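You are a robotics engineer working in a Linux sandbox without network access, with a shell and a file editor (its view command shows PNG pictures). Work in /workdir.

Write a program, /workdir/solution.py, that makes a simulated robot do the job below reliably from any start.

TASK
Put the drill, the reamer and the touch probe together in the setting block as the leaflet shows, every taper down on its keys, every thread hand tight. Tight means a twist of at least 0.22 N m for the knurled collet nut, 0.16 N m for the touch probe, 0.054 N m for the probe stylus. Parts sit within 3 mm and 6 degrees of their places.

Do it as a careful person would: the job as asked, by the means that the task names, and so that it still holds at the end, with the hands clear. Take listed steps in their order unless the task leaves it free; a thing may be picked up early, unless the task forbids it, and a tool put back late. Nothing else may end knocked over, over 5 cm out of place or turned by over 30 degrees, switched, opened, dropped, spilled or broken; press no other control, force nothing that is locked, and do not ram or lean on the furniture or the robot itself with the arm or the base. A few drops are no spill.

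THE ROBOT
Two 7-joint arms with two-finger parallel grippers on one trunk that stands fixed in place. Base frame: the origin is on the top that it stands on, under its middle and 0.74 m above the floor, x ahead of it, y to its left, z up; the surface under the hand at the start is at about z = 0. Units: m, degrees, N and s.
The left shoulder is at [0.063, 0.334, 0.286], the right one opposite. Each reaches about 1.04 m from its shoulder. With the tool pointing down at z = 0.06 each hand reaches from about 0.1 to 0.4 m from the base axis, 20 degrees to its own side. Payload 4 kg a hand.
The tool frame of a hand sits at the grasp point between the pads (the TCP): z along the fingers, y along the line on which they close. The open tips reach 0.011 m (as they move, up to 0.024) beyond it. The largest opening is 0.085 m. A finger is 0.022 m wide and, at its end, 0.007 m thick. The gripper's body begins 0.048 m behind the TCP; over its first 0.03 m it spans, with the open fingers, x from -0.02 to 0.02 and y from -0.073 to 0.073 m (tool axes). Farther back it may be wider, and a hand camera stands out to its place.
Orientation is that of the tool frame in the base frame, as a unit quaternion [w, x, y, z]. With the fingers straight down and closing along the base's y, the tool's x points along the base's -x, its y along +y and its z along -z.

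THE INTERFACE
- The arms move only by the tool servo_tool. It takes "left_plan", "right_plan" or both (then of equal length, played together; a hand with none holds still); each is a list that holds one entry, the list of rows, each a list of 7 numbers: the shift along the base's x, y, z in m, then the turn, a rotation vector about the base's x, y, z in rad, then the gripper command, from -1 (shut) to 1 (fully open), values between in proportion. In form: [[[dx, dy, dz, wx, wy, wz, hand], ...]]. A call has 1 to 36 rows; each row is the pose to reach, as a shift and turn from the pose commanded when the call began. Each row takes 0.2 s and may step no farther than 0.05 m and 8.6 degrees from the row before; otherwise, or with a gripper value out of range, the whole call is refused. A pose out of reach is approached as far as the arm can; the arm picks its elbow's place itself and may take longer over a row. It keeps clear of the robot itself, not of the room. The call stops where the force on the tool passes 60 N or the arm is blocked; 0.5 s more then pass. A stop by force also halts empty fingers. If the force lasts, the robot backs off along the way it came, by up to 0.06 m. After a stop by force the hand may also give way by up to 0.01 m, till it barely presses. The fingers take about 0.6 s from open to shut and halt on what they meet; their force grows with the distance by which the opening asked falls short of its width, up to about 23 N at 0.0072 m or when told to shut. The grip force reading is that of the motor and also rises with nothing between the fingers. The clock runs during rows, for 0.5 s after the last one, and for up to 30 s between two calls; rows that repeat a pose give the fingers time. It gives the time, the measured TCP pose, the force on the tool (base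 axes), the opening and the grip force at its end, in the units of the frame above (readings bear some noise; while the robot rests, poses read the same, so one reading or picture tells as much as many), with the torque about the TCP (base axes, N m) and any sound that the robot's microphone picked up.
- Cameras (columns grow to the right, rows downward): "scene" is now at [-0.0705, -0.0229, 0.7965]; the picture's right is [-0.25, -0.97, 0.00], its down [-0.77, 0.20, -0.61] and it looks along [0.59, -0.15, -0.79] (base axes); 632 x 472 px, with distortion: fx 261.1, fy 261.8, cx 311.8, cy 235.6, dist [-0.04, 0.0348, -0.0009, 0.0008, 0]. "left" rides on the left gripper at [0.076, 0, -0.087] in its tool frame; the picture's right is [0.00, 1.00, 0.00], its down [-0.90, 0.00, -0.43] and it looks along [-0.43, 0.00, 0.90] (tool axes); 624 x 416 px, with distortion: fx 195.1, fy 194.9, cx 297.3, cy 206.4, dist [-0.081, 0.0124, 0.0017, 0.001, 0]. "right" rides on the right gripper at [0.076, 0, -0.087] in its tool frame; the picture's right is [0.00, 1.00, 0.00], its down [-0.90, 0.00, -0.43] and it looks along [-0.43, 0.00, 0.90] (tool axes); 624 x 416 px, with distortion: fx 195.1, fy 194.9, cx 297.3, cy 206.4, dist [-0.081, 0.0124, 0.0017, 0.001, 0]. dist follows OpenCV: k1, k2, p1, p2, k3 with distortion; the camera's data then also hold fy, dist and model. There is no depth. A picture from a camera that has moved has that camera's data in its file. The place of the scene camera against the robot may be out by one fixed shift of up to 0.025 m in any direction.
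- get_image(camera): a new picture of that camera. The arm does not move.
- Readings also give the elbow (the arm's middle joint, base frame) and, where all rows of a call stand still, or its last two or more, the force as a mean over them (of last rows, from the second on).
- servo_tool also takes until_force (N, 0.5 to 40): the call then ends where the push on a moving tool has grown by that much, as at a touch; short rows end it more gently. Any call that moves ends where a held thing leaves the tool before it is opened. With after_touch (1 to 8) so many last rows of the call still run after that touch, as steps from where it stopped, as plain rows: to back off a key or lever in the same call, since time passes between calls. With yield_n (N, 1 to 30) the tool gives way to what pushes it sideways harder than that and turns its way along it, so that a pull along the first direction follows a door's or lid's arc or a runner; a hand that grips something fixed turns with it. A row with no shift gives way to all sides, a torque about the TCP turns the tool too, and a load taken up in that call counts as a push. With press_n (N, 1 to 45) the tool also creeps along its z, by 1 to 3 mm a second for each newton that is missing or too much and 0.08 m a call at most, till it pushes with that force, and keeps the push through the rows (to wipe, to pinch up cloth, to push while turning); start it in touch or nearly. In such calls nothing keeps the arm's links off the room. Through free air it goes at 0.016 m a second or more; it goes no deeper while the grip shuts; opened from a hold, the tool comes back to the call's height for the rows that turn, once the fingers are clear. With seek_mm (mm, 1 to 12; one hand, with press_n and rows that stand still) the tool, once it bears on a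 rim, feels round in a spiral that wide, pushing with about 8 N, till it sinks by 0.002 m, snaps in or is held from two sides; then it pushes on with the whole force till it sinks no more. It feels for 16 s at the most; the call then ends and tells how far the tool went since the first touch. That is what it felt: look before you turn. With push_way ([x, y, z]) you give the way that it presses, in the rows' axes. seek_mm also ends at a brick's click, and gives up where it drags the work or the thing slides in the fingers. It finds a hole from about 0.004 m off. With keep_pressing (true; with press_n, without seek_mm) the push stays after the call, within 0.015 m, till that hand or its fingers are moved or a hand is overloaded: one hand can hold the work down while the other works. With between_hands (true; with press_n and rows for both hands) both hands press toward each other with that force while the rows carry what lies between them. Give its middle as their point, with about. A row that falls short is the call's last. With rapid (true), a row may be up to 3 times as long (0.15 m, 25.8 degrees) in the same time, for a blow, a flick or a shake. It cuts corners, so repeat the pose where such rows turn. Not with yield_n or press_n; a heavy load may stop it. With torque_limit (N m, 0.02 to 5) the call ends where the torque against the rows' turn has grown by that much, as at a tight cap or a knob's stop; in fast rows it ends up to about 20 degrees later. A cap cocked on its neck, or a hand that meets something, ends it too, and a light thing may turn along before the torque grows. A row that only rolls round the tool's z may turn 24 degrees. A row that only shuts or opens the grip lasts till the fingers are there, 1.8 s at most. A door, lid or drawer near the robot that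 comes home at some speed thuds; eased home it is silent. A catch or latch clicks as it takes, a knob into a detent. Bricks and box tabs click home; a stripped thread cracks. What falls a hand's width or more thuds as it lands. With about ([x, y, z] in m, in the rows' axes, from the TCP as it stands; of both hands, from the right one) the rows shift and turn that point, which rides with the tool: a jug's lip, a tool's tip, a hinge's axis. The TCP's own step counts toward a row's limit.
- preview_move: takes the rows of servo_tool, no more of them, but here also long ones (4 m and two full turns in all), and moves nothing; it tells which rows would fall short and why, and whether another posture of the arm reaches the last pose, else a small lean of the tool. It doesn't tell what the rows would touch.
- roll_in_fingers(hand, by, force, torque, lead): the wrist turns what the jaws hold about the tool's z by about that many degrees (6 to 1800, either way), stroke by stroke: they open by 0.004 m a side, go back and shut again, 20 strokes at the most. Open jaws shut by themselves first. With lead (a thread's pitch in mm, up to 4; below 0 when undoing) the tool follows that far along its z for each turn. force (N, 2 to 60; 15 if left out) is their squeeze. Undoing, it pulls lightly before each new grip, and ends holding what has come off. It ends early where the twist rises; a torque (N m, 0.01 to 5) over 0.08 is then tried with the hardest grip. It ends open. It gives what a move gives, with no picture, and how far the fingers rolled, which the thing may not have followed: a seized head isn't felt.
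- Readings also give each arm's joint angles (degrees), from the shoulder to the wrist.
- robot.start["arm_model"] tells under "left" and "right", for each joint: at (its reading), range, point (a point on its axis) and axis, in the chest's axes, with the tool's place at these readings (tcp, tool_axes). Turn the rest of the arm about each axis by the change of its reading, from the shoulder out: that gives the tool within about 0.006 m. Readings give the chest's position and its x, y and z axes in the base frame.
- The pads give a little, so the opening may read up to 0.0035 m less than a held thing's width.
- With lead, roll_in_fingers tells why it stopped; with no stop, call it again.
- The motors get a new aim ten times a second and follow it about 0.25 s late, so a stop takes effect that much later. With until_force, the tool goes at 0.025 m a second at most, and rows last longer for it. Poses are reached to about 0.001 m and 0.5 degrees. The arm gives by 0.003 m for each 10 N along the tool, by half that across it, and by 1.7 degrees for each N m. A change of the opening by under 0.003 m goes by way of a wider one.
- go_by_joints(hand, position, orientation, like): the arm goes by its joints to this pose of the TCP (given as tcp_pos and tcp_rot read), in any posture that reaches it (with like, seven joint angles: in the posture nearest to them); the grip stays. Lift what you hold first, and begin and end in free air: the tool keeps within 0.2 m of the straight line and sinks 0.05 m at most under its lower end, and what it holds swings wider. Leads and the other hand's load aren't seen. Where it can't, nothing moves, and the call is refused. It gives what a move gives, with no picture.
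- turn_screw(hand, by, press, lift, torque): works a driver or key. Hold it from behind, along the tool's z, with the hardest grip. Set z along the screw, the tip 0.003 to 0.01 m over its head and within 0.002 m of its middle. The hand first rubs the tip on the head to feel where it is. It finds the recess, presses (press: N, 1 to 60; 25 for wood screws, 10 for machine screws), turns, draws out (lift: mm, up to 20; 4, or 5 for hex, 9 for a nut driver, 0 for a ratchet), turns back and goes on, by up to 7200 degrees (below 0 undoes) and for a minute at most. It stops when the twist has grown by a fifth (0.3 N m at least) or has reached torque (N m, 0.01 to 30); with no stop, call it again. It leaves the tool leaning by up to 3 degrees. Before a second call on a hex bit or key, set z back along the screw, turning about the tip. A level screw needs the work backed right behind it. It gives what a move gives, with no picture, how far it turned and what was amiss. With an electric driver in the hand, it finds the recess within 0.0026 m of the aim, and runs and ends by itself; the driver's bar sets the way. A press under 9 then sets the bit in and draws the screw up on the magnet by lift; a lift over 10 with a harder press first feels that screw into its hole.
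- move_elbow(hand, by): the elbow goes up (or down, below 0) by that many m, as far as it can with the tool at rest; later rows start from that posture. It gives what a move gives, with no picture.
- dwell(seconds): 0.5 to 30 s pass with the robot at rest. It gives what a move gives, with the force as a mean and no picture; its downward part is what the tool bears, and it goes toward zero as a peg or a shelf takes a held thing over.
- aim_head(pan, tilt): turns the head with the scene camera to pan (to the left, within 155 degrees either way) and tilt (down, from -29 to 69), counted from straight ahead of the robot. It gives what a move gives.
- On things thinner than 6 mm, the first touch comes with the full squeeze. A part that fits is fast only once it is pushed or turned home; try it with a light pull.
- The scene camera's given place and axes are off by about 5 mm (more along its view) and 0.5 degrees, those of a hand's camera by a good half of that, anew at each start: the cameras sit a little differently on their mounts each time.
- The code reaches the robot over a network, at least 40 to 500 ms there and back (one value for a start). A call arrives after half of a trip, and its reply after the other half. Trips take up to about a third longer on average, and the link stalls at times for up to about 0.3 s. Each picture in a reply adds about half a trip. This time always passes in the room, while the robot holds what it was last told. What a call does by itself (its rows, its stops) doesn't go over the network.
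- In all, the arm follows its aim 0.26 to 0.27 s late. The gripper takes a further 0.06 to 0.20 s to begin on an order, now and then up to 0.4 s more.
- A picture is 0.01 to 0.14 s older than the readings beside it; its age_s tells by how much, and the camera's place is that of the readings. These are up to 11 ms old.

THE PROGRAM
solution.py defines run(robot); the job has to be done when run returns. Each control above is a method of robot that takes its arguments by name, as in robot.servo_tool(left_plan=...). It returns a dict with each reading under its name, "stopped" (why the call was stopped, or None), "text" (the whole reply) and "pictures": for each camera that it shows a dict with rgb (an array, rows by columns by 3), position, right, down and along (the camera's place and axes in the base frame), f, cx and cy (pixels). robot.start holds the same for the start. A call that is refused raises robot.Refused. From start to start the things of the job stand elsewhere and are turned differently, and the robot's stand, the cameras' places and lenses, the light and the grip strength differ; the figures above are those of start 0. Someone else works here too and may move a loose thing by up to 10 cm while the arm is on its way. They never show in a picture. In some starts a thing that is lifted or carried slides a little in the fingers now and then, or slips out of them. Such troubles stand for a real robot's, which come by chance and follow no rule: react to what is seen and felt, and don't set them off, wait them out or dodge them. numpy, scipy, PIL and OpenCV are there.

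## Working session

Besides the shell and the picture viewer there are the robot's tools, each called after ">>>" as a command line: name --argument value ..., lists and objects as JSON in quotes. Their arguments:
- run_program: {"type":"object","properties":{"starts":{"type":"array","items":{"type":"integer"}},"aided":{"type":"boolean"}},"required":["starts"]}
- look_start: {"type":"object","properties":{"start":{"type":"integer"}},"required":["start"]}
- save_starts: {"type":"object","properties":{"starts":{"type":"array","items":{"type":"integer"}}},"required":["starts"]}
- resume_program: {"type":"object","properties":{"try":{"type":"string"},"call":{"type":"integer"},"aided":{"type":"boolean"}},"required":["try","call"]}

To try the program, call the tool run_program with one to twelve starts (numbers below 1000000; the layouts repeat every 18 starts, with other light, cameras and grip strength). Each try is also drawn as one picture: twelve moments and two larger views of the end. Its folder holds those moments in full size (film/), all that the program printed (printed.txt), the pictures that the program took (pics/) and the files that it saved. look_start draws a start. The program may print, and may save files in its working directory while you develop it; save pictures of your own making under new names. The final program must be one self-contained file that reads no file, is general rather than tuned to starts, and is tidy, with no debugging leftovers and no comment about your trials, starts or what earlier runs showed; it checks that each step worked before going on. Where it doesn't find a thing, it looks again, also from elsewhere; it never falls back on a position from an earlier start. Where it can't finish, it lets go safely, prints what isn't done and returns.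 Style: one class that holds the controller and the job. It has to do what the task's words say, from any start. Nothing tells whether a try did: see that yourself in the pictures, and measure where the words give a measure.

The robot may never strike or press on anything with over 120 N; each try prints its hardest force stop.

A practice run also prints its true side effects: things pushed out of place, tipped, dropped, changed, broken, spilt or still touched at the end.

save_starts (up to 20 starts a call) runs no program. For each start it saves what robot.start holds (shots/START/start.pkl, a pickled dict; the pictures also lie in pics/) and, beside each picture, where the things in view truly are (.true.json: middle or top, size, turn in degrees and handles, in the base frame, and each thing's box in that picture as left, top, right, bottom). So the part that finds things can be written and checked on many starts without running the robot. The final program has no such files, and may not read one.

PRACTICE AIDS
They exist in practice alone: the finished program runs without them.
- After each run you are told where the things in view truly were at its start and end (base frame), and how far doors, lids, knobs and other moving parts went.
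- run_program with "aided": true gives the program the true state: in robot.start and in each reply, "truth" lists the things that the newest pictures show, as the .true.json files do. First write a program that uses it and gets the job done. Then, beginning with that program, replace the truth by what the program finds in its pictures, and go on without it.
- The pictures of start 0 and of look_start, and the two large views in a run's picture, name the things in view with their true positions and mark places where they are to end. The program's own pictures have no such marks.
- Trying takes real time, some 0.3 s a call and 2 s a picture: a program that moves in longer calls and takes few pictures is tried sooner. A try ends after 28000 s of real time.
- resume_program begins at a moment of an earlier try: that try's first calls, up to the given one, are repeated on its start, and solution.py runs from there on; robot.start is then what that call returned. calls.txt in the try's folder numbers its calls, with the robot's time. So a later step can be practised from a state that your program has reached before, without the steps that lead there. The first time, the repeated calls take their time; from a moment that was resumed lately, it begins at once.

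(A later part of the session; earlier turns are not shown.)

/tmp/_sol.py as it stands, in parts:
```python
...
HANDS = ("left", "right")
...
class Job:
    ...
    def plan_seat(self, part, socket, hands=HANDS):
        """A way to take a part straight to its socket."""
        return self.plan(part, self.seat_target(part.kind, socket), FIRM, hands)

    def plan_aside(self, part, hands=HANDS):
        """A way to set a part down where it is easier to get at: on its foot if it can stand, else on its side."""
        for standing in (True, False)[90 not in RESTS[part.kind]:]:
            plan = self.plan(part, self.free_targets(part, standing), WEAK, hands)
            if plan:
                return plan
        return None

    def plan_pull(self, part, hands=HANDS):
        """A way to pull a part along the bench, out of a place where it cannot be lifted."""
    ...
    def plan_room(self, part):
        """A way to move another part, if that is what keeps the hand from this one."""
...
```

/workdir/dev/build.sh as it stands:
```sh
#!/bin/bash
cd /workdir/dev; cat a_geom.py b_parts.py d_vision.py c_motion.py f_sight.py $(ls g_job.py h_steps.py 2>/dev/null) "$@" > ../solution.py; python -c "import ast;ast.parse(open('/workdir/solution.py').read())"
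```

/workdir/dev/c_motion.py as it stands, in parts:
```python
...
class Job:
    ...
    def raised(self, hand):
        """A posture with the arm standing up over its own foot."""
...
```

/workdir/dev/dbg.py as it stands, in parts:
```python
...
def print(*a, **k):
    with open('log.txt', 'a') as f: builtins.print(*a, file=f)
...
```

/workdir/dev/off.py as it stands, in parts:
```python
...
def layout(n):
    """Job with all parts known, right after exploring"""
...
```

```bash
cd /workdir/dev; cat d_vision.py; cat dbg.py e9.py
```

```text
# ---------------------------------------------------------------- pictures

BLURS = (0.0, 1.3, 2.8)
STREAKS = 10


def ramp(value, low, high):
    return np.clip((value - low) / (high - low), 0, 1)


def make_view(picture):
    """An undistorted picture with its map of edge directions."""
    height, width = picture["rgb"].shape[:2]
    lens = np.array([[picture["f"], 0, picture["cx"]], [0, picture.get("fy", picture["f"]), picture["cy"]], [0, 0, 1]])
    source = cv2.initUndistortRectifyMap(lens, np.array(picture.get("dist", np.zeros(5)), float), None, lens,
                                         (width, height), cv2.CV_32FC1)
    rgb = cv2.remap(np.float32(picture["rgb"]), *source, cv2.INTER_CUBIC, borderMode=cv2.BORDER_REPLICATE).clip(0, 255)
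    soft = cv2.GaussianBlur(rgb, (0, 0), 0.6)
    gx, gy = cv2.Scharr(soft, cv2.CV_32F, 1, 0), cv2.Scharr(soft, cv2.CV_32F, 0, 1)
    xx, yy, xy = (gx * gx).sum(-1), (gy * gy).sum(-1), (gx * gy).sum(-1)
    floor = 12 * np.percentile(xx + yy, 40) + 3 * (0.6 * np.median(rgb[:height // 2])) ** 2
    shading = cv2.morphologyEx(cv2.blur(xx + yy, (3, 3)), cv2.MORPH_OPEN, np.ones((9, 9)))
    scale = cv2.dilate(xx + yy, np.ones((5, 5))) + np.float32(floor) + 4 * np.minimum(shading, np.float32(2 * floor))
    edges = np.dstack([(xx - yy) / scale, 2 * xy / scale])
    view = Thing(rgb=rgb, lens=lens, size=(width, height), hidden=np.zeros((height, width), np.uint8),
                 told=(np.array(picture["position"], float),
                       Rotation.from_matrix([picture["right"], picture["down"], picture["along"]]).as_matrix()),
                 edges=edges)
    mount(view, np.zeros(6))
    return view


def mount(view, error):
    """Sets the camera's place from the told one and the shift and turn of its mount."""
    eye, axes = view.told
    view.eye, view.axes = eye + error[:3] @ axes, from_rotvec(error[3:]) @ axes
    view.matrix = view.lens @ view.axes


def project(view, points):
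    """Pixels and depths of points."""
    p = (points - view.eye) @ view.matrix.T
    return p[..., :2] / np.maximum(p[..., 2:], 1e-3), p[..., 2]


def sample(image, u, v):
    u, v = np.atleast_2d(np.float32(u), np.float32(v))
    return cv2.remap(image, u, v, cv2.INTER_LINEAR)


def cover(view, solids, grow=2):
    """A mask of the pixels that solids take up."""
    mask = np.zeros(view.size[::-1], np.uint8)
    ring = np.linspace(0, 2 * np.pi, 16, endpoint=False)[:, None]
    for kind, centre, frame, half in solids:
        steps = np.linspace(-1, 1, 2 if norm(half) < 0.03 else 9)
        if kind == "box":
            points = centre + (np.stack(np.meshgrid(steps, steps, steps), -1).reshape(-1, 3) * half) @ frame.T
        else:
            a, b = across(frame)
            points = centre + half[0] * (np.cos(ring) * a + np.sin(ring) * b) + steps[:, None, None] * half[1] * frame
        pixels, depth = project(view, points.reshape(-1, 3))
        if np.sum(depth > 0.012) > 2:
            cv2.fillConvexPoly(mask, cv2.convexHull(np.int32(pixels[depth > 0.012].round().clip(-9999, 9999))), 1)
    return cv2.dilate(mask, np.ones((2 * grow + 1, 2 * grow + 1))) if grow else mask


def gripper_solids(pos, rot, opening):
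    """The fingers and the palm, as far as the hand's own camera sees them."""
    tip, half = tip_reach(opening), opening / 2
    solids = [box(pos + rot @ (0, 0, -0.087), rot, (0.021, 0.045, 0.036))]
    for side in (-1, 1):
        knuckle = np.array([0, side * (half + 0.012), tip - 0.047])
        solids.append(box(pos + rot @ (0, side * (half + 0.006), tip - 0.02), rot, (0.0125, 0.0075, 0.0215)))
        for root, thick in (((0, side * 0.012, -0.085), 0.02), ((0, side * 0.05, -0.1), 0.017)):
            a, b = knuckle + (0, side * (0.02 - thick) * 4, 0), np.array(root)
            solids.append(box(pos + rot @ (a + b) / 2, rot @ swing(UP, unit(a - b)), (thick, 0.008, norm(a - b) / 2 + 0.008)))
    return solids


def paint(view, middle, solids):
    """Maps of the colours of the job, judged against the bare table round a spot."""
    grid = np.stack(np.meshgrid(np.linspace(-0.3, 0.3, 61), np.linspace(-0.3, 0.3, 61), [0]), -1).reshape(-1, 3) + middle
    pixels, depth = project(view, grid)
    bare = (sample(np.float32((1 - view.hidden) * (1 - cover(view, solids))), *pixels.T)[0] > 0.99) & (depth > 0.03)
    tones = sample(view.rgb, *pixels.T)[0][bare] if bare.sum() > 30 else view.rgb[view.hidden == 0]
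    grey = np.ptp(tones, axis=-1) < 0.25 * tones.max(-1)
    view.table = np.median(tones[grey] if grey.any() else tones, 0)
    red, green, blue = np.log((cv2.GaussianBlur(view.rgb, (0, 0), 0.5) + 8) / (view.table + 8)).transpose(2, 0, 1)
    level, warm, yellow = (red + green + blue) / 3, red - green, green - blue
    plain = ramp(np.hypot(warm, yellow), 0.35, 0.2)
    black = ramp(level, -0.4, -0.7) * ramp(np.hypot(warm, yellow), 0.45, 0.25)
    white = ramp(level / max(np.percentile(level, 99.5), 0.1), 0.3, 0.75) * plain
    view.colours = np.float32(np.vstack([
        black, white, ramp(warm, 0.25, 0.5) * ramp(yellow, 0.35, 0.2),
        ramp(warm, 0.15, 0.4) * ramp(yellow, 0.15, 0.35), ramp(yellow, 0.25, 0.55) * ramp(warm, 0.5, 0.35),
        ramp(warm, -0.1, -0.25), (1 - black) * plain]))


def unmask(views, solids, plates=()):
    """Opens the views for matching wherever neither the robot, nor these solids, nor the rims of plates are seen."""
    for view in views:
        view.open = np.float32((1 - view.hidden) * (1 - cover(view, solids, 1)))
        view.tints = view.colours.copy()
        for _, centre, rot, half in plates:
            top = cover(view, [box(centre + half[2] * UP, rot, half * (1, 1, 0) - (0.002, 0.002, 0))], 0)
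            whole = cover(view, [box(centre, rot, half)], 2)
            view.open *= 1 - whole + cv2.erode(top, np.ones((3, 3)))
            black = view.tints[:view.size[1]]
            black[top > 0] = np.minimum(black[top > 0], 0.35)
        view.open[:2], view.open[-2:], view.open[:, :2], view.open[:, -2:] = 0, 0, 0, 0
        edges = view.edges * view.open[..., None]
        view.maps = [np.dstack([cv2.GaussianBlur(edges, (0, 0), s) * np.float32(np.hypot(1, s)) if s else edges, view.open])
                     for s in BLURS]


# ---------------------------------------------------------------- patterns: edge points and colour spots of a thing

@lru_cache(None)
def section(kind):
    """The profile of a round thing in m, and a raster of its inside."""
    profile = np.array(PROFILES[kind.removeprefix("sunk ")], float)
    raster = np.zeros((700, 140), np.uint8)
    cv2.fillPoly(raster, [np.int32(np.round((profile[:, 1::-1] + (0, 70)) * 4))], 1)
    return profile[:, 0] * MM, profile[:, 1] * MM, profile[:, 2].astype(int), cv2.erode(raster, np.ones((3, 3)))


def two_groups(lengthwise):
    return np.float32(np.c_[lengthwise, ~lengthwise] / len(lengthwise))


def middle_of(kind):
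    h = section(kind)[0]
    return (h.min() + h.max()) / 2


@lru_cache(None)
def round_pattern(kind, angle, distance, count):
    """What a round thing on the z axis shows to an eye in the xz plane; a "sunk" one lacks its hidden end."""
    h, r, colour, raster = section(kind)
    eye = distance * np.array([np.sin(np.radians(angle)), 0, np.cos(np.radians(angle))]) + middle_of(kind) * UP
    dh, dr = np.roll(h, -1) - h, np.roll(r, -1) - r
    length = np.hypot(dh, dr)
    phi = np.linspace(-np.pi, np.pi, 72, endpoint=False)
    out, round_about = np.stack([np.cos(phi), np.sin(phi), 0 * phi], -1), np.stack([-np.sin(phi), np.cos(phi), 0 * phi], -1)
    edges, spots, lowest = [], [], SUNK[kind[5:]] if kind.startswith("sunk ") else -1
    for i in range(len(h)):
        rim = r[i] * out + h[i] * UP
        normals = [(dh[k] * out - dr[k] * UP) / length[k] for k in (i - 1, i)]
        facing = [np.sum(n * (eye - rim), -1) > 0 for n in normals]
        crease = 1.0 if colour[i - 1] != colour[i] else 0.5 * ramp(angle_between(*[n[0] for n in normals]), 20, 60)
        weight = np.where(facing[0] != facing[1], 1.0, crease * facing[0])
        edges.append(np.c_[rim, round_about, weight * r[i] * phi[37]])
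        shares = (np.arange(int(length[i] / 0.002) + 1) + 0.5) / (int(length[i] / 0.002) + 1)
        for s in shares:
            hs, rs, piece = h[i] + s * dh[i], r[i] + s * dr[i], length[i] / len(shares)
            ring = rs * out + hs * UP
            slant = np.sum(normals[1] * unit(eye - ring), -1)
            spots.append(np.c_[ring, np.full(72, colour[i]), rs * piece * np.maximum(slant - 0.15, 0)])
            if colour[i] == STEEL and dh[i] > 0.02:
                along = (dr[i] * out + dh[i] * UP) / length[i]
                edges.append(np.c_[ring, along, STREAKS * rs * piece * np.maximum(slant - 0.15, 0)])
            graze = (rs + dr[i] / dh[i] * (eye[2] - hs)) / max(eye[0], 1e-6) if dh[i] > 0 and rs > 0 else 2
            for side in (-1, 1) if abs(graze) < 1 else ():
                radial = np.array([graze, side * np.sqrt(1 - graze ** 2), 0])
                edges.append([[*(rs * radial + hs * UP), *((dr[i] * radial + dh[i] * UP) / length[i]), piece]])

    def thinned(rows, number):
        rows = rows[(rows[:, -1] > 0) & (rows[:, 2] > lowest)]
        ray = rows[:, None, :3] + unit(eye - rows[:, None, :3]) * np.linspace(0.04, 1, 50)[:, None] ** 2 * 0.11
        inside = sample(raster, np.hypot(ray[..., 0], ray[..., 1]) * 4000, ray[..., 2] * 4000 + 280)
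        rows = rows[~inside.any(-1)]
        total = np.cumsum(rows[:, -1])
        return rows[np.searchsorted(total, (np.arange(number) + 0.5) / number * total[-1])]

    edges = np.concatenate(edges)
    edges[:, 6] *= norm(np.cross(edges[:, 3:6], unit(eye - edges[:, :3])))
    edges, spots = thinned(edges, count), thinned(np.concatenate(spots), count // 2 + 1)
    steel = spots[:, 3] == STEEL
    return Thing(points=edges[:, :3], tangents=edges[:, 3:6], spots=spots[:, :3], colours=spots[:, 3],
                 gains=np.where(steel, 0.5, 2.0), bases=np.where(steel, -0.4, -0.8),
                 groups=two_groups(np.abs(edges[:, 5]) > 0.01))


def flat_pattern(lines, patches):
    """A pattern from straight edges (from, to, count) and patches (centre, half sizes, counts, colour, sign)."""
    points = np.concatenate([np.linspace(a, b, n + 2)[1:-1] for a, b, n in lines])
    tangents = np.concatenate([np.tile(unit(np.subtract(b, a)), (n, 1)) for a, b, n in lines])
    rows = []
    for centre, half, counts, colour, sign in patches:
        steps = [(np.arange(n) + 0.5) / n * 2 - 1 for n in counts]
        rows += [(*(centre + np.multiply(half, s)), colour, sign) for s in product(*steps)]
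    rows = np.array(rows)
    return Thing(points=points, tangents=tangents, spots=rows[:, :3], colours=rows[:, 3], gains=2 * rows[:, 4],
                 bases=-np.maximum(rows[:, 4], 0), groups=two_groups(np.abs(tangents[:, 0]) > 0.7))


def rectangle(x, y, z, counts):
    corners = [(-x, -y, z), (x, -y, z), (x, y, z), (-x, y, z)]
    return [(corners[i], corners[(i + 1) % 4], counts[i % 2]) for i in range(4)]


def circle(x, y, z, radius, count):
    corners = [(x + radius * np.cos(a), y + radius * np.sin(a), z) for a in np.linspace(0, 2 * np.pi, count + 1)]
    return [(a, b, 1) for a, b in zip(corners, corners[1:])]


def surround(x, y, counts, colour):
    return ([((0, s * y, 0), (x, 0, 0), (counts[0], 1, 1), colour, -1) for s in (-1, 1)]
            + [((s * x, 0, 0), (0, y, 0), (1, counts[1], 1), colour, -1) for s in (-1, 1)])


def on_leaflet(x, s):
    return np.array([x, -0.023, 0.1325]) + s * LEAFLET[:, 2]


PATTERNS = {
    "block": flat_pattern(
        rectangle(0.15, 0.04, 0.012, (14, 4)) + [line for x in SOCKETS for line in circle(x, 0, 0.078, 0.017, 12)],
        [((x, 0, 0.012), (0.012, 0.045, 0), (2, 4, 1), TEAL, 1) for x in (-0.138, -0.05, 0.05, 0.138)]
        + [((x + s * 0.022, 0, 0.084), (0, 0.006, 0), (1, 3, 1), ORANGE, 1) for x in SOCKETS for s in (-1, 1)]
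        + surround(0.165, 0.055, (10, 3), TEAL)),
    "carrier": flat_pattern(
        rectangle(0.05, 0.115, 0.008, (6, 12)),
        [((0.021 * np.cos(a), y + 0.021 * np.sin(a), 0.074), (0, 0, 0), (1, 1, 1), RED, 1) for y in CUPS for a in np.arange(12) * 0.524]
        + [((0, 0, 0.008), (0.08, 0.115, 0), (2, 8, 1), BLACK, 1)] + surround(0.062, 0.128, (3, 6), BLACK)),
    "board": flat_pattern(
        rectangle(0.05, 0.09, 0.022, (8, 16)),
        [((0, 0, 0.022), (0.052, 0.094, 0), (4, 8, 1), WHITE, 1)] + surround(0.068, 0.108, (6, 10), WHITE)),
    "leaflet": flat_pattern(
        [(on_leaflet(*a), on_leaflet(*b), 16) for a, b in (((-0.21, -0.151), (0.21, -0.151)), ((0.21, -0.151), (0.21, 0.151)),
                                                        ((0.21, 0.151), (-0.21, 0.151)), ((-0.21, 0.151), (-0.21, -0.151)))],
        [(on_leaflet(0, s), (0.21, 0, 0), (10, 1, 1), WHITE, 1) for s in np.linspace(-0.135, 0.135, 7)]
        + [(on_leaflet(x, s), (0, 0, 0), (1, 1, 1), WHITE, -1) for x in (-0.235, 0.235) for s in np.linspace(-0.13, 0.13, 7)]
        + [((0, -0.115, 0), (0.21, 0, 0), (12, 1, 1), WHITE, -1)]),
}


def match(view, pattern, pos, frames, level):
    """For many poses: how well lengthwise edges, cross edges and colours agree, then how much of each is in view."""
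    turned = np.float32(view.matrix @ frames).transpose(1, 0, 2)
    origin = np.float32((pos - view.eye) @ view.matrix.T).T[..., None]
    u, v, w = turned @ np.float32(np.concatenate([pattern.points, pattern.spots]).T) + origin
    w = np.maximum(w, np.float32(0.005))
    u, v, n = u / w, v / w, len(pattern.points)
    found = sample(view.maps[level], u, v)
    du, dv, dw = turned @ np.float32(pattern.tangents.T)
    du, dv = du - u[:, :n] * dw, dv - v[:, :n] * dw
    edge = (found[:, :n, 0] * (dv * dv - du * du) - found[:, :n, 1] * 2 * du * dv) / (du * du + dv * dv + 1e-6)
    seen = found[:, n:, 2]
    colour = sample(view.tints, u[:, n:], v[:, n:] + pattern.colours * view.size[1]) * pattern.gains + pattern.bases
    return np.c_[edge @ pattern.groups, (colour * seen).mean(-1), found[:, :n, 2] @ pattern.groups, seen.mean(-1)]


def match_round(view, kind, pos, axis, level, count, about=None):
    """The same for poses of a round thing; with about, one pose's pattern serves for all."""
    sight = view.eye - pos - middle_of(kind) * axis
    side = unit(np.cross(axis, sight) + 1e-9)
    frames = np.stack([np.cross(side, axis), side, axis], -1)
    if about is None:
        keys = np.c_[np.round(angle_between(axis, sight) / 12) * 12, np.full(len(pos), 0.4)]
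    else:
        sight = view.eye - about[0] - middle_of(kind) * about[1]
        keys = np.tile((np.round(angle_between(about[1], sight) / 4) * 4, np.exp(np.round(np.log(norm(sight)) * 2) / 2)), (len(pos), 1))
    sums = np.zeros((len(pos), 6))
    for angle in np.unique(keys[:, 0]):
        rows = np.flatnonzero(keys[:, 0] == angle)
        for some in np.array_split(rows, len(rows) // 4000 + 1):
            sums[some] = match(view, round_pattern(kind, angle, keys[0, 1], count), pos[some], frames[some], level)
    return sums


def climb(score, start, spread, levels, tries=90):
    """Searches round a start for the values with the best score, in ever smaller steps."""
    random = np.random.default_rng(1)
    mean, root = np.array(start, float), np.diag(np.array(spread, float))
    for level in levels:
        steps = random.normal(size=(tries // 2, len(mean))) @ root.T
        steps = np.concatenate([steps, -steps])
        best = steps[np.argsort(-score(mean + steps, level))[:tries // 7]]
        mean = mean + best.mean(0)
        root = np.linalg.cholesky(0.5 * best.T @ best / len(best) + 0.5 * np.cov(best.T) + 0.04 * root @ root.T)
    return mean


def peaks(values, scores, apart, most):
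    """The best rows of values that differ from each other by more than apart in some column."""
    order, kept = np.argsort(-scores)[:3000], []
    while len(order) and len(kept) < most:
        kept.append(values[order[0]])
        order = order[(np.abs(values[order] - kept[-1]) > apart).any(-1)]
    return kept


def ground_grid(middle, rot, half_x, half_y, step):
    x, y = np.meshgrid(np.arange(-half_x, half_x + step / 2, step), np.arange(-half_y, half_y + step / 2, step))
    return middle + x[..., None] * rot[:, 0] + y[..., None] * rot[:, 1]


def seen_at(view, image, points):
    """The values of one of a view's maps at points of the room."""
    pixels, depth = project(view, points)
    return (sample(image, pixels[..., 0], pixels[..., 1]) * (depth > 0.02)).reshape(points.shape[:-1])


def colour_map(view, colour):
    return view.colours[colour * view.size[1]:(colour + 1) * view.size[1]] * view.open


def merit(sums, doubt, tint):
    """Edges and colours as one score. What is hardly in view scores low, and so do edges that all run one way."""
    along, cross, colour, seen_along, seen_cross, seen = sums.T
    edges = seen_along + seen_cross + doubt
    return (along + cross - np.abs(along * seen_cross - cross * seen_along) / edges) / edges + tint * colour / (seen + doubt)


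def fixture_score(name, views, values, level):
    """How well a fixture fits the views at each (x, y, turn)."""
    sums = 0
    for view in views:
        sums = sums + np.concatenate([match(view, PATTERNS[name], some * (1, 1, 0), spin(UP, some[:, 2]), level)
                                      for some in np.array_split(values, len(values) // 3000 + 1)])
    return merit(sums, 0.2 * np.sqrt(len(views)), 1)


def find_fixture(name, views, places, turns):
    """The best (x, y, turn) of a fixture among places and turns, and its score."""
    values = np.array([(x, y, a) for x, y, _ in places for a in turns])
    if not len(values):
        return None, 0
    scores = fixture_score(name, views, values, 2)
    fits = np.array([climb(partial(fixture_score, name, views), start, (0.008, 0.008, 0.05), (2, 2, 2, 1, 1, 1, 0, 0))
                     for start in peaks(values, scores, (0.03, 0.03, 0.3), 4)])
    scores = fixture_score(name, views, fits, 1)
    return fits[np.argmax(scores)], scores.max()


def sags(kind, axis):
    """How far below its middle each rim of a round thing reaches when its axis points one way or another."""
    h, r = section(kind)[:2]
    rise = np.asarray(axis)[..., 2:]
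    return r * np.sqrt(np.maximum(1 - rise ** 2, 0)) - (h - middle_of(kind)) * rise


def bustle(views, points):
    """How rich in edges the views are at some points."""
    edges, seen = np.sum([[seen_at(view, cv2.GaussianBlur(image, (0, 0), 2.5), points)
                           for image in (norm(view.maps[0][..., :2]), view.open)] for view in views], 0)
    return edges / (seen + 0.15 * np.sqrt(len(views)))


def part_sums(kind, views, pos, axis, level, count, about=None):
    """Matches poses of a part in several views; near views weigh more."""
    sums = np.zeros((len(pos), 6))
    for view in views:
        weight = 1 if about is None else np.clip(0.3 / norm(view.eye - about[0]), 0.3, 2) ** 2
        sums += weight * match_round(view, kind, pos, axis, level, count, about)
    return sums


def judge(kind, views, pos, axis, doubt=1.0):
    """The score of one pose of a part."""
    return merit(part_sums(kind, views, pos[None], axis[None], 0, 160, (pos, axis)), doubt, 0.25)[0]


def in_sight(kind, view, pos, axis):
    """The share of a part that a view would show."""
    return match_round(view, kind, pos[None], axis[None], 0, 160, (pos, axis))[0, 3:5].sum()


def fit_part(kind, views, pos, axis, freedoms, levels, penalty=None):
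    """Refines a pose; each freedom is a shift of the middle and a change of the axis, of the size to be expected."""
    freedoms, middle = np.array(freedoms, float), middle_of(kind)
    views = [view for view in views if in_sight(kind, view, pos, axis) > 0.05]

    def poses(values):
        change = values @ freedoms
        axes = unit(axis + change[..., 3:])
        return pos + middle * (axis - axes) + change[..., :3], axes

    def score(values, level):
        sums = part_sums(kind, views, *poses(values), level, 160, poses(values.mean(0)))
        cost = 0.0005 * np.sum(values ** 2, -1) + (penalty(*poses(values)) if penalty else 0)
        return merit(sums, 0.5, 0.12 + 0.15 * level) - cost

    return poses(climb(score, np.zeros(len(freedoms)), np.ones(len(freedoms)), levels, 28 * len(freedoms)))


def slide(kind, views, pos, axis):
    """The best of the poses near that of a lying part, mostly along its length."""
    side = across(axis)[0]
    rises = [0] + [rise - np.degrees(np.arcsin(axis[2])) for rise in RESTS[kind] if abs(rise) < 90]
    steps = np.array(list(product(np.linspace(-1, 1, 13), np.linspace(-0.004, 0.004, 5), np.linspace(-10, 10, 5), set(np.round(rises)))))
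    axes = turn(UP, steps[:, 2]) @ turn(side, -steps[:, 3]) @ axis
    places = (pos + middle_of(kind) * (axis - axes) + steps[:, 1:2] * side + (sags(kind, axes).max(-1) - sags(kind, axis).max())[:, None] * UP
              + steps[:, :1] * np.cross(side, UP) * 0.14 * np.ptp(section(kind)[0]))
    best = np.argmax(merit(part_sums(kind, views, places, axes, 1, 100, (pos, axis)), 0.5, 0.25))
    return places[best], axes[best]


def shifts(directions, size):
    return [(*(size * d), 0, 0, 0) for d in directions]


def leans(directions, size):
    return [(0, 0, 0, *(size * d)) for d in directions]


def fit_loose(kind, views, pos, axis, spread, levels):
    """Refines the pose of a part that stands or lies about."""
    def unlikely(p, a):
        air = p[:, 2] + middle_of(kind) * a[:, 2] - sags(kind, a).max(-1)
        return 40 * np.maximum(-air, 0) + 0.01 * ramp(air, 0, 0.002)

    if upright(axis):
        return fit_part(kind, views, pos, axis, shifts((X, Y), spread), levels)
    return fit_part(kind, views, pos, axis, shifts((X, Y, UP), spread) + leans(across(axis), 25 * spread), levels, unlikely)


import pickle, time, traceback
np.set_printoptions(precision=4, suppress=True, linewidth=200)
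import builtins
say = builtins.print
def print(*a, **k):
    with open('log.txt', 'a') as f: builtins.print(*a, file=f)
_call = Job.call
def _logged(self, name, **k):
    try:
        r = _call(self, name, **k)
    except Exception as e:
        print('   !!', name, str(e)[:200]); raise
    self.ncall = getattr(self, 'ncall', 0) + 1
    h = k.get('hand') or ('left' if 'left_plan' in k else 'right' if 'right_plan' in k else None)
    if h:
        opts = {a: (round(b,3) if isinstance(b,float) else b) for a, b in k.items() if not a.endswith('_plan') and a not in ('hand', 'position', 'orientation', 'like')}
        extra = {a: (b[:150] if isinstance(b,str) else b) for a, b in r.items() if not a.startswith(('left_', 'right_', 'chest', 'head', 'left j', 'right j')) and a not in ('text', 't', 'pictures', 'truth') and b is not None}
        rows = k.get(h + '_plan')
        what = f"{len(rows[0])}r {np.round(np.array(rows[0][-1][:3])*1000,1).tolist()} {np.degrees(norm(np.array(rows[0][-1][3:6]))):.0f}d" if rows else name
        print(f"   #{self.ncall} t{r['t']} {h[0]} {what} {opts or ''} -> {np.round(np.array(r[h+'_tcp_pos'])*1000,1).tolist()} F{r[h+'_force']} Mz{r[h+'_moment'][2]} o{r[h+'_opening']*1000:.1f} {extra or ''}".replace(', ',','), flush=True)
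    return r
Job.call = _logged

_view_of = Job.view_of
def _dump(self, camera, picture):  # DUMP
    self.nview = getattr(self, 'nview', 0) + 1
    pickle.dump((picture, {k: v for k, v in self.state.items() if k != 'pictures'}, camera, dict(mounts=dict(self.mounts), places=dict(self.places), parts=self.parts, held=self.held, opening=self.opening, active=self.active)), open(f'v{self.nview:03d}.pkl', 'wb'))
    print(f'   view {self.nview} {camera}')
    return _view_of(self, camera, picture)
Job.view_of = _dump

_NAMES={'chuck':'collet chuck','shank':'probe shank','collet':'collet','nut':'knurled collet nut','probe':'touch probe','drill':'twist drill','reamer':'reamer','stylus':'probe stylus'}
def _miss(self,part,pos=None,axis=None,rot=np.eye(3)):
    pos=part.pos if pos is None else pos; axis=part.axis if axis is None else axis
    m=pos+middle_of(part.kind)*axis
    ts=[t for t in self.state.get('truth',[]) if t['name']==_NAMES[part.kind]]
    if not ts: return f'at {(m*1000).round(1).tolist()} tilt {angle_between(axis,UP):.0f}'
    t=min(ts,key=lambda t:norm(m-t['centre']))
    return f"err {((m-t['centre'])@rot*1000).round(1).tolist()} tilt {angle_between(axis,UP):.0f}/{t['tilt']}"
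Job.miss=_miss

def run(robot):
    j=Job(robot)
    t=time.process_time()
    try: j.work_through()
    except Exception: say(traceback.format_exc()[-700:])
    say('done',sum(p.done for p in j.parts),'cpu',round(time.process_time()-t),'t',j.state['t'],'setbacks',open('log.txt').read().count('SETBACK'))
```

```bash
cd /workdir/dev; cat off.py; cat t19.py; ls /workdir /workdir/runs /workdir/shots | head -80
```

```text
"""offline helpers: from off import *"""
import sys,time,os; sys.path.insert(0,'/workdir/dev')
from vlib import load,sheet,pickle,json,glob
for f in ('a_geom.py','b_parts.py','d_vision.py','c_motion.py','f_sight.py','g_job.py'):
    if os.path.exists('/workdir/dev/'+f): pass
_src=''.join(open('/workdir/dev/'+f).read() for f in ('a_geom.py','b_parts.py','d_vision.py','c_motion.py','f_sight.py','g_job.py') if os.path.exists('/workdir/dev/'+f))
open('/tmp/_sol.py','w').write(_src); exec(compile(_src,'/tmp/_sol.py','exec'))
np.set_printoptions(precision=4, suppress=True, linewidth=200)
_d=open('/workdir/dev/dbg.py').read(); exec(_d[_d.index('_NAMES='):])
def show(view,s=1):
    return cv2.resize(np.uint8(view.rgb[:,:,::-1]),None,fx=s,fy=s,interpolation=cv2.INTER_CUBIC)
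def dots(im,view,P,col=(0,255,0),s=1,r=1):
    uv,d=project(view,np.asarray(P).reshape(-1,3))
    for (u,v) in (uv[d>0.01]+0.5)*s-0.5:
        if abs(u)<1e4 and abs(v)<1e4: cv2.circle(im,(int(u*16),int(v*16)),int(r*16),col,-1,cv2.LINE_AA,4)
def outline(view,kind,pos,axis,n=160):
    sight=view.eye-pos-middle_of(kind)*axis; side=unit(np.cross(axis,sight)+1e-9); F=np.stack([np.cross(side,axis),side,axis],-1)
    p=round_pattern(kind,np.round(angle_between(axis,sight)),round(norm(sight),2),n); return pos+p.points@F.T
def zoom(view,P,half,size,draw=()):
    uv,d=project(view,np.asarray(P,float)); s=size/(2*half/d*view.lens[0,0]); M=np.array([[s,0,size/2-s*uv[0]],[0,s,size/2-s*uv[1]]])
    im=cv2.warpAffine(np.uint8(view.rgb[:,:,::-1]),M,(size,size),flags=cv2.INTER_CUBIC)
    for Q,col in draw:
        for u,v in project(view,Q)[0]@M[:,:2].T+M[:,2]:
            if abs(u)<1e4 and abs(v)<1e4: cv2.circle(im,(int(u*16),int(v*16)),12,col,-1,cv2.LINE_AA,4)
    return im
def quat(q): return Rotation.from_quat([*q[1:],q[0]]).as_matrix()
class _R: pass
def replay(run,upto=99,calibrated=True):
    """Job + views from the dumps of a run"""
    n=int(run.split('start')[1]); fs=sorted(glob.glob(f'/workdir/runs/{run}/v*.pkl'))[:upto]
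    ds=[pickle.load(open(f,'rb')) for f in fs]
    r=_R(); r.start=dict(ds[0][1]); r.start['pictures']={d[2]:d[0] for d in ds[:3]}
    j=Job(r); views=[j.view_of(d[2],d[0]) for d in ds[:3]]; j.find_block(views); truth={}
    views=[]
    for d in ds:
        j.state.update(d[1])
        if d[2]!='scene': views.append(j.view_of(d[2],d[0]))
        for t in d[1].get('truth',[]): truth[(t['name'],round(t['centre'][0],2),round(t['centre'][1],2))]=t
    j.state['truth']=list(truth.values())
    return j,views,list(truth.values())
NAMES={'chuck':'collet chuck','shank':'probe shank','collet':'collet','nut':'knurled collet nut','probe':'touch probe','drill':'twist drill','reamer':'reamer','stylus':'probe stylus'}
def err(kind,pos,axis,truth):
    m=pos+middle_of(kind)*axis
    ts=[t for t in truth if t['name']==NAMES[kind]]
    if not ts: return None
    t=min(ts,key=lambda t:norm(m-t['centre']))
    return ((m-t['centre'])*1000).round(1).tolist(), round(float(angle_between(axis,UP))),t['tilt']
def ready(run):
    j,views,truth=replay(run)
    f=f'/tmp/{run}.cal'
    if not os.path.exists(f):
        j.find_fixtures(views); j.calibrate(views); j.find_fixtures(views,0.036); pickle.dump((j.places,j.mounts),open(f,'wb'))
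    places,j.mounts=pickle.load(open(f,'rb'))
    for k,(p,R) in places.items(): j.put(k,np.array([p[0],p[1],np.radians(bearing(R[:,0]))]))
    for v in views: mount(v,j.mounts[v.camera]); paint(v,j.work,j.things())
    j.focus(views)
    return j,views,truth
def true_fit(j,views,t):
    kind=[k for k in NAMES if NAMES[k]==t['name']][0]
    if t['tilt']<3: return kind,np.array(t['centre'])-middle_of(kind)*UP,UP
    axes=turn(UP,np.arange(0,360,5))@turn(Y,t['tilt']-90)@X; pos=np.array(t['centre'])-middle_of(kind)*axes
    i=np.argmax(merit(part_sums(kind,views,pos,axes,1,160),1,.3))
    return kind,*fit_loose(kind,views,pos[i],axes[i],0.002,(1,1,0,0,0,0))

RUNS=['016_start0','016_start4','016_start7','016_start9']+['017_start%d'%n for n in (1,2,3,5,6,8,10,11)]
def at_view(run,n):
    """Job as it was at view n of a run"""
    d0=pickle.load(open(f'/workdir/runs/{run}/v001.pkl','rb')); d=pickle.load(open(f'/workdir/runs/{run}/v{n:03d}.pkl','rb'))
    r=_R(); r.start=dict(d0[1]); j=Job(r); j.state.update(d[1]); e=d[3]
    j.mounts=e['mounts']; j.parts=e['parts']; j.held=e['held']; j.opening=e['opening']; j.active=e['active']
    for k,(p,R) in e['places'].items(): j.put(k,np.array([p[0],p[1],np.radians(bearing(R[:,0]))]))
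    return j
def get_view(j,run,n):
    d=pickle.load(open(f'/workdir/runs/{run}/v{n:03d}.pkl','rb')); old=dict(j.state); j.state.update(d[1]); v=j.view_of(d[2],d[0]); v.truth=d[1].get('truth',[]); v.state=d[1]; j.state=old; return v
def layout(n):
    """Job with all parts known, right after exploring"""
    f=f'/tmp/layout{n}.pkl'
    if not os.path.exists(f):
        run=[r for r in RUNS if r.endswith(f'start{n}')]
        if run:
            j,views,truth=ready(run[0]); j.parts=pickle.load(open(f'/tmp/{run[0]}.parts','rb'))
        else:
            for run in sorted(glob.glob(f'/workdir/runs/*_start{n}'))[::-1]:
                L=open(run+'/log.txt').read() if os.path.exists(run+'/log.txt') else ''
                if '\n== ' in L: break
            k=int(L[L.index('\n== '):].split('view ')[1].split()[0]); j=at_view(os.path.basename(run),k)
        pickle.dump((j.robot.start,j.state,j.places,[(p.kind,p.pos,p.axis) for p in j.parts]),open(f,'wb'))
    start,state,places,parts=pickle.load(open(f,'rb'))
    r=_R(); r.start=start; j=Job(r); j.state.update(state)
    for k,(p,R) in places.items(): j.put(k,np.array([p[0],p[1],np.radians(bearing(R[:,0]))]))
    for p,(k,pos,axis) in zip(j.parts,parts): assert p.kind==k; p.pos,p.axis=pos,axis
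    return j
def displace(j,p,rng,far=0.1):
    m0=p.pos+middle_of(p.kind)*p.axis
    for _ in range(200):
        m=m0+heading(rng.uniform(0,360))*rng.uniform(0.05,far); rise=rng.choice([r for r in RESTS[p.kind]][:2] if p.kind in HOLDERS else RESTS[p.kind][:1])
        ax=UP if rise==90 else turn(UP,rng.uniform(0,360))@turn(Y,-rise)@X
        m[2]=sags(p.kind,ax).max(); pos=m-middle_of(p.kind)*ax
        feet=[rod(at_height(a.shoulder,0),a.shoulder,0.06) for a in j.arms.values()]
        if clearance(part_spheres(p.kind,pos,ax),j.things([p])+j.trunk+j.walls+feet)>0.002: p.pos,p.axis=pos,ax; return True
def inhand(runs):
    for run in runs:
        L=open(f'/workdir/runs/{run}/log.txt').read().split('\n')
        for n in [int(L[i-1].split()[1]) for i,l in enumerate(L) if 'in hand' in l and 'view' in L[i-1]]:
            j=at_view(run,n); yield run,n,j,j.active,j.held[j.active],get_view(j,run,n)
from off import *
rng=np.random.default_rng(0)
for n in map(int,sys.argv[1:]):
    j=layout(n)
    for h in HANDS:
        j.state[OTHER[h]+'_joint angles']=np.degrees(j.raised(OTHER[h])).tolist(); j.parked={OTHER[h]}
        goals=[j.raised(h)]
        GRIPS['chuck']=GRIPS['shank']=[(0.012,0.046,0.013,(55,90,130))]
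        for p in j.parts[:5]:
            for g in grips_of(p.kind)[:6:2]:
                pl=j.plan_pick(h,p,g)
                if pl: goals.append(pl.first)
        j.state[h+'_opening']=0.05
        res=[]
        for i in range(6):
            a,b=rng.choice(len(goals),2,replace=False) if len(goals)>1 else (0,0)
            j.state[h+'_joint angles']=np.degrees(goals[a]).tolist(); j.visited[h]=[goals[a]]; t=time.process_time()
            try: r=j.route(h,goals[b],j.things()); r=f'{len(r)}:{sum(effort(x,y) for x,y in zip([goals[a]]+r,r))/max(effort(goals[a],goals[b]),.01):.1f}'
            except Setback: r=f'FAIL({j.room(h,np.array([goals[a],goals[b]]),j.things())})'
            res.append(f'{r}/{time.process_time()-t:.1f}s')
        print(n,h,' '.join(res),flush=True)
/workdir:
dev
pics
runs
shots
solution.py
start0
view

/workdir/runs:
002_start4
003_start4
004_start8
006_start8
007_start8
008_start0
008_start1
008_start2
008_start3
008_start4
008_start5
009_start8
010_start8
011_start8
012_start8
013_start8
014_start8
015_start0
015_start4
015_start7
015_start9
016_start0
016_start4
016_start7
016_start9
017_start1
017_start10
017_start11
017_start2
017_start3
017_start5
017_start6
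017_start8
018_start1
018_start9
019_start12
019_start13
019_start14
019_start15
020_start14
020_start15
020_start16
020_start17

/workdir/shots:
0
1
10
1004
11
12
13
14
15
16
17
18
2
22
25
26
3
4
40
5
5003
6
7
8
```

```bash
cd /workdir/dev; cat > t21.py <<'E'
from off import *
rng=np.random.default_rng(0)
for n in map(int,sys.argv[1:]):
    j=layout(n)
    for h in HANDS: j.state[h+'_joint angles']=np.degrees(j.raised(h)).tolist()
    j.parked={'right'}; j.active='left'
    for p,s in zip(j.parts[:3],(0,1,2)):
        if p.pos is None: print(n,p.kind,'missing'); continue
        out=[]
        for name,f in (('seat',lambda:j.plan_seat(p,s)),('aside',lambda:j.plan_aside(p)),('pull',lambda:j.plan_pull(p)),('room',lambda:j.plan_room(p)[0])):
            t=time.process_time(); pl=f()
            out.append(f"{name}:{(pl.hand[0],pl.part.kind,pl.grip.height,pl.grip.tilt,pl.grip.hold,round(pl.total,1)) if pl else None} {time.process_time()-t:.1f}s")
            if pl: break
        print(n,p.kind,p.pos.round(3),' | '.join(out),flush=True)
E
(python t21.py 0 1 2 3 4 5 6 > /tmp/a.txt 2>&1 &  python t21.py 7 8 9 10 11 12 13 14 > /tmp/b.txt 2>&1; wait); cat /tmp/a.txt /tmp/b.txt
```

```text
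0 chuck [ 0.231 -0.126  0.036] seat:None 0.4s | aside:('l', 'chuck', 0.038, 75, 1, np.float64(6.7)) 2.2s
0 chuck [ 0.299 -0.032  0.023] seat:('l', 'chuck', 0.012, 75, 0, np.float64(4.4)) 2.1s
0 shank [ 0.401 -0.054  0.022] seat:('l', 'shank', 0.012, 55, 0, np.float64(1.3)) 0.5s
1 chuck [ 0.28  -0.031  0.023] seat:('l', 'chuck', 0.012, 75, 0, np.float64(8.9)) 3.5s
1 chuck [ 0.42  -0.058  0.023] seat:('l', 'chuck', 0.012, 65, 0, np.float64(2.0)) 0.5s
1 shank [0.368 0.148 0.023] seat:('l', 'shank', 0.012, 65, 0, np.float64(3.1)) 1.7s
2 chuck [ 0.284 -0.01   0.023] seat:('l', 'chuck', 0.012, 65, 0, np.float64(9.2)) 3.2s
2 chuck [ 0.453 -0.074  0.023] seat:('l', 'chuck', 0.012, 75, 0, np.float64(2.5)) 0.9s
2 shank [ 0.377 -0.083  0.022] seat:('l', 'shank', 0.012, 45, 0, np.float64(4.0)) 3.2s
3 chuck [ 0.071 -0.179  0.023] seat:('l', 'chuck', 0.012, 75, 0, np.float64(2.7)) 1.1s
3 chuck [ 0.265 -0.255  0.023] seat:('l', 'chuck', 0.012, 65, 0, np.float64(10.0)) 1.2s
3 shank [0.289 0.205 0.023] seat:('l', 'shank', 0.012, 55, 0, np.float64(1.8)) 0.5s
4 chuck [0.215 0.256 0.023] seat:('r', 'chuck', 0.012, 75, 0, np.float64(4.9)) 2.9s
4 chuck [0.376 0.444 0.023] seat:('l', 'chuck', 0.012, 65, 0, np.float64(2.4)) 0.8s
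4 shank [0.417 0.629 0.022] seat:('l', 'shank', 0.012, 75, 0, np.float64(2.0)) 0.8s
5 chuck [0.303 0.01  0.023] seat:('l', 'chuck', 0.012, 55, 0, np.float64(1.3)) 0.2s
5 chuck [ 0.185 -0.149  0.023] seat:None 0.3s | aside:('l', 'chuck', 0.012, 110, 1, np.float64(11.7)) 0.8s
5 shank [ 0.146 -0.197  0.022] seat:('l', 'shank', 0.012, 55, 0, np.float64(2.2)) 1.1s
6 chuck [ 0.443 -0.053  0.023] seat:('l', 'chuck', 0.012, 55, 0, np.float64(3.0)) 1.2s
6 chuck [ 0.425 -0.126  0.023] seat:('l', 'chuck', 0.012, 65, 0, np.float64(3.3)) 1.3s
6 shank [0.359 0.076 0.022] seat:('l', 'shank', 0.012, 65, 0, np.float64(2.1)) 0.8s
7 chuck [ 0.272 -0.047  0.025] seat:('l', 'chuck', 0.012, 75, 0, np.float64(6.7)) 4.5s
7 chuck [ 0.229 -0.232  0.023] seat:('l', 'chuck', 0.012, 55, 0, np.float64(5.6)) 2.4s
7 shank [0.129 0.053 0.022] seat:('l', 'shank', 0.012, 75, 0, np.float64(4.4)) 3.5s
8 chuck [0.309 0.097 0.023] seat:('l', 'chuck', 0.012, 75, 0, np.float64(3.9)) 2.2s
8 chuck [ 0.372 -0.027  0.023] seat:('l', 'chuck', 0.012, 65, 0, np.float64(2.0)) 0.5s
8 shank [0.125 0.2   0.023] seat:('r', 'shank', 0.012, 75, 0, np.float64(4.3)) 2.1s
9 chuck [0.19  0.153 0.023] seat:('r', 'chuck', 0.012, 75, 0, np.float64(5.1)) 2.8s
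9 chuck [ 0.376 -0.169  0.025] seat:('l', 'chuck', 0.012, 65, 0, np.float64(2.0)) 0.7s
9 shank [ 0.225 -0.037  0.023] seat:('l', 'shank', 0.012, 55, 0, np.float64(6.5)) 2.2s
10 chuck [ 0.378 -0.047  0.022] seat:('l', 'chuck', 0.012, 55, 0, np.float64(4.2)) 3.2s
10 chuck [ 0.084 -0.166  0.023] seat:('l', 'chuck', 0.012, 75, 0, np.float64(5.9)) 3.9s
10 shank [ 0.449 -0.043  0.022] seat:None 1.4s | aside:('l', 'shank', 0.033, 90, 1, np.float64(6.7)) 4.2s
11 chuck [ 0.291 -0.317  0.022] seat:None 0.2s | aside:('l', 'chuck', 0.038, 90, 1, np.float64(5.7)) 2.0s
11 chuck [ 0.435 -0.105  0.023] seat:('l', 'chuck', 0.012, 75, 0, np.float64(2.4)) 0.9s
11 shank [0.303 0.089 0.022] seat:('l', 'shank', 0.012, 75, 0, np.float64(5.5)) 3.2s
12 chuck [ 0.218 -0.12   0.023] seat:('l', 'chuck', 0.012, 75, 0, np.float64(6.2)) 2.1s
12 chuck [ 0.076 -0.162  0.023] seat:('r', 'chuck', 0.012, 75, 0, np.float64(12.5)) 3.4s
12 shank [ 0.32  -0.044  0.024] seat:('l', 'shank', 0.012, 65, 0, np.float64(2.3)) 0.7s
13 chuck [ 0.242 -0.001  0.023] seat:('l', 'chuck', 0.012, 55, 0, np.float64(6.7)) 3.8s
13 chuck [ 0.127 -0.063  0.023] seat:('l', 'chuck', 0.012, 45, 0, np.float64(8.7)) 7.4s
13 shank [ 0.248 -0.063  0.024] seat:('l', 'shank', 0.012, 75, 0, np.float64(5.5)) 3.0s
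14 chuck [ 0.119 -0.239  0.023] seat:('r', 'chuck', 0.012, 65, 0, np.float64(10.2)) 8.9s
14 chuck [ 0.235 -0.206  0.023] seat:('l', 'chuck', 0.012, 65, 0, np.float64(2.6)) 1.0s
14 shank [ 0.22  -0.089  0.022] seat:None 1.0s | aside:None 0.9s | pull:('l', 'shank', -0.057, 75, 2, np.float64(7.8)) 3.4s
```

```bash
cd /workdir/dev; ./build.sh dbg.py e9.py
```

```text
(no output)
```

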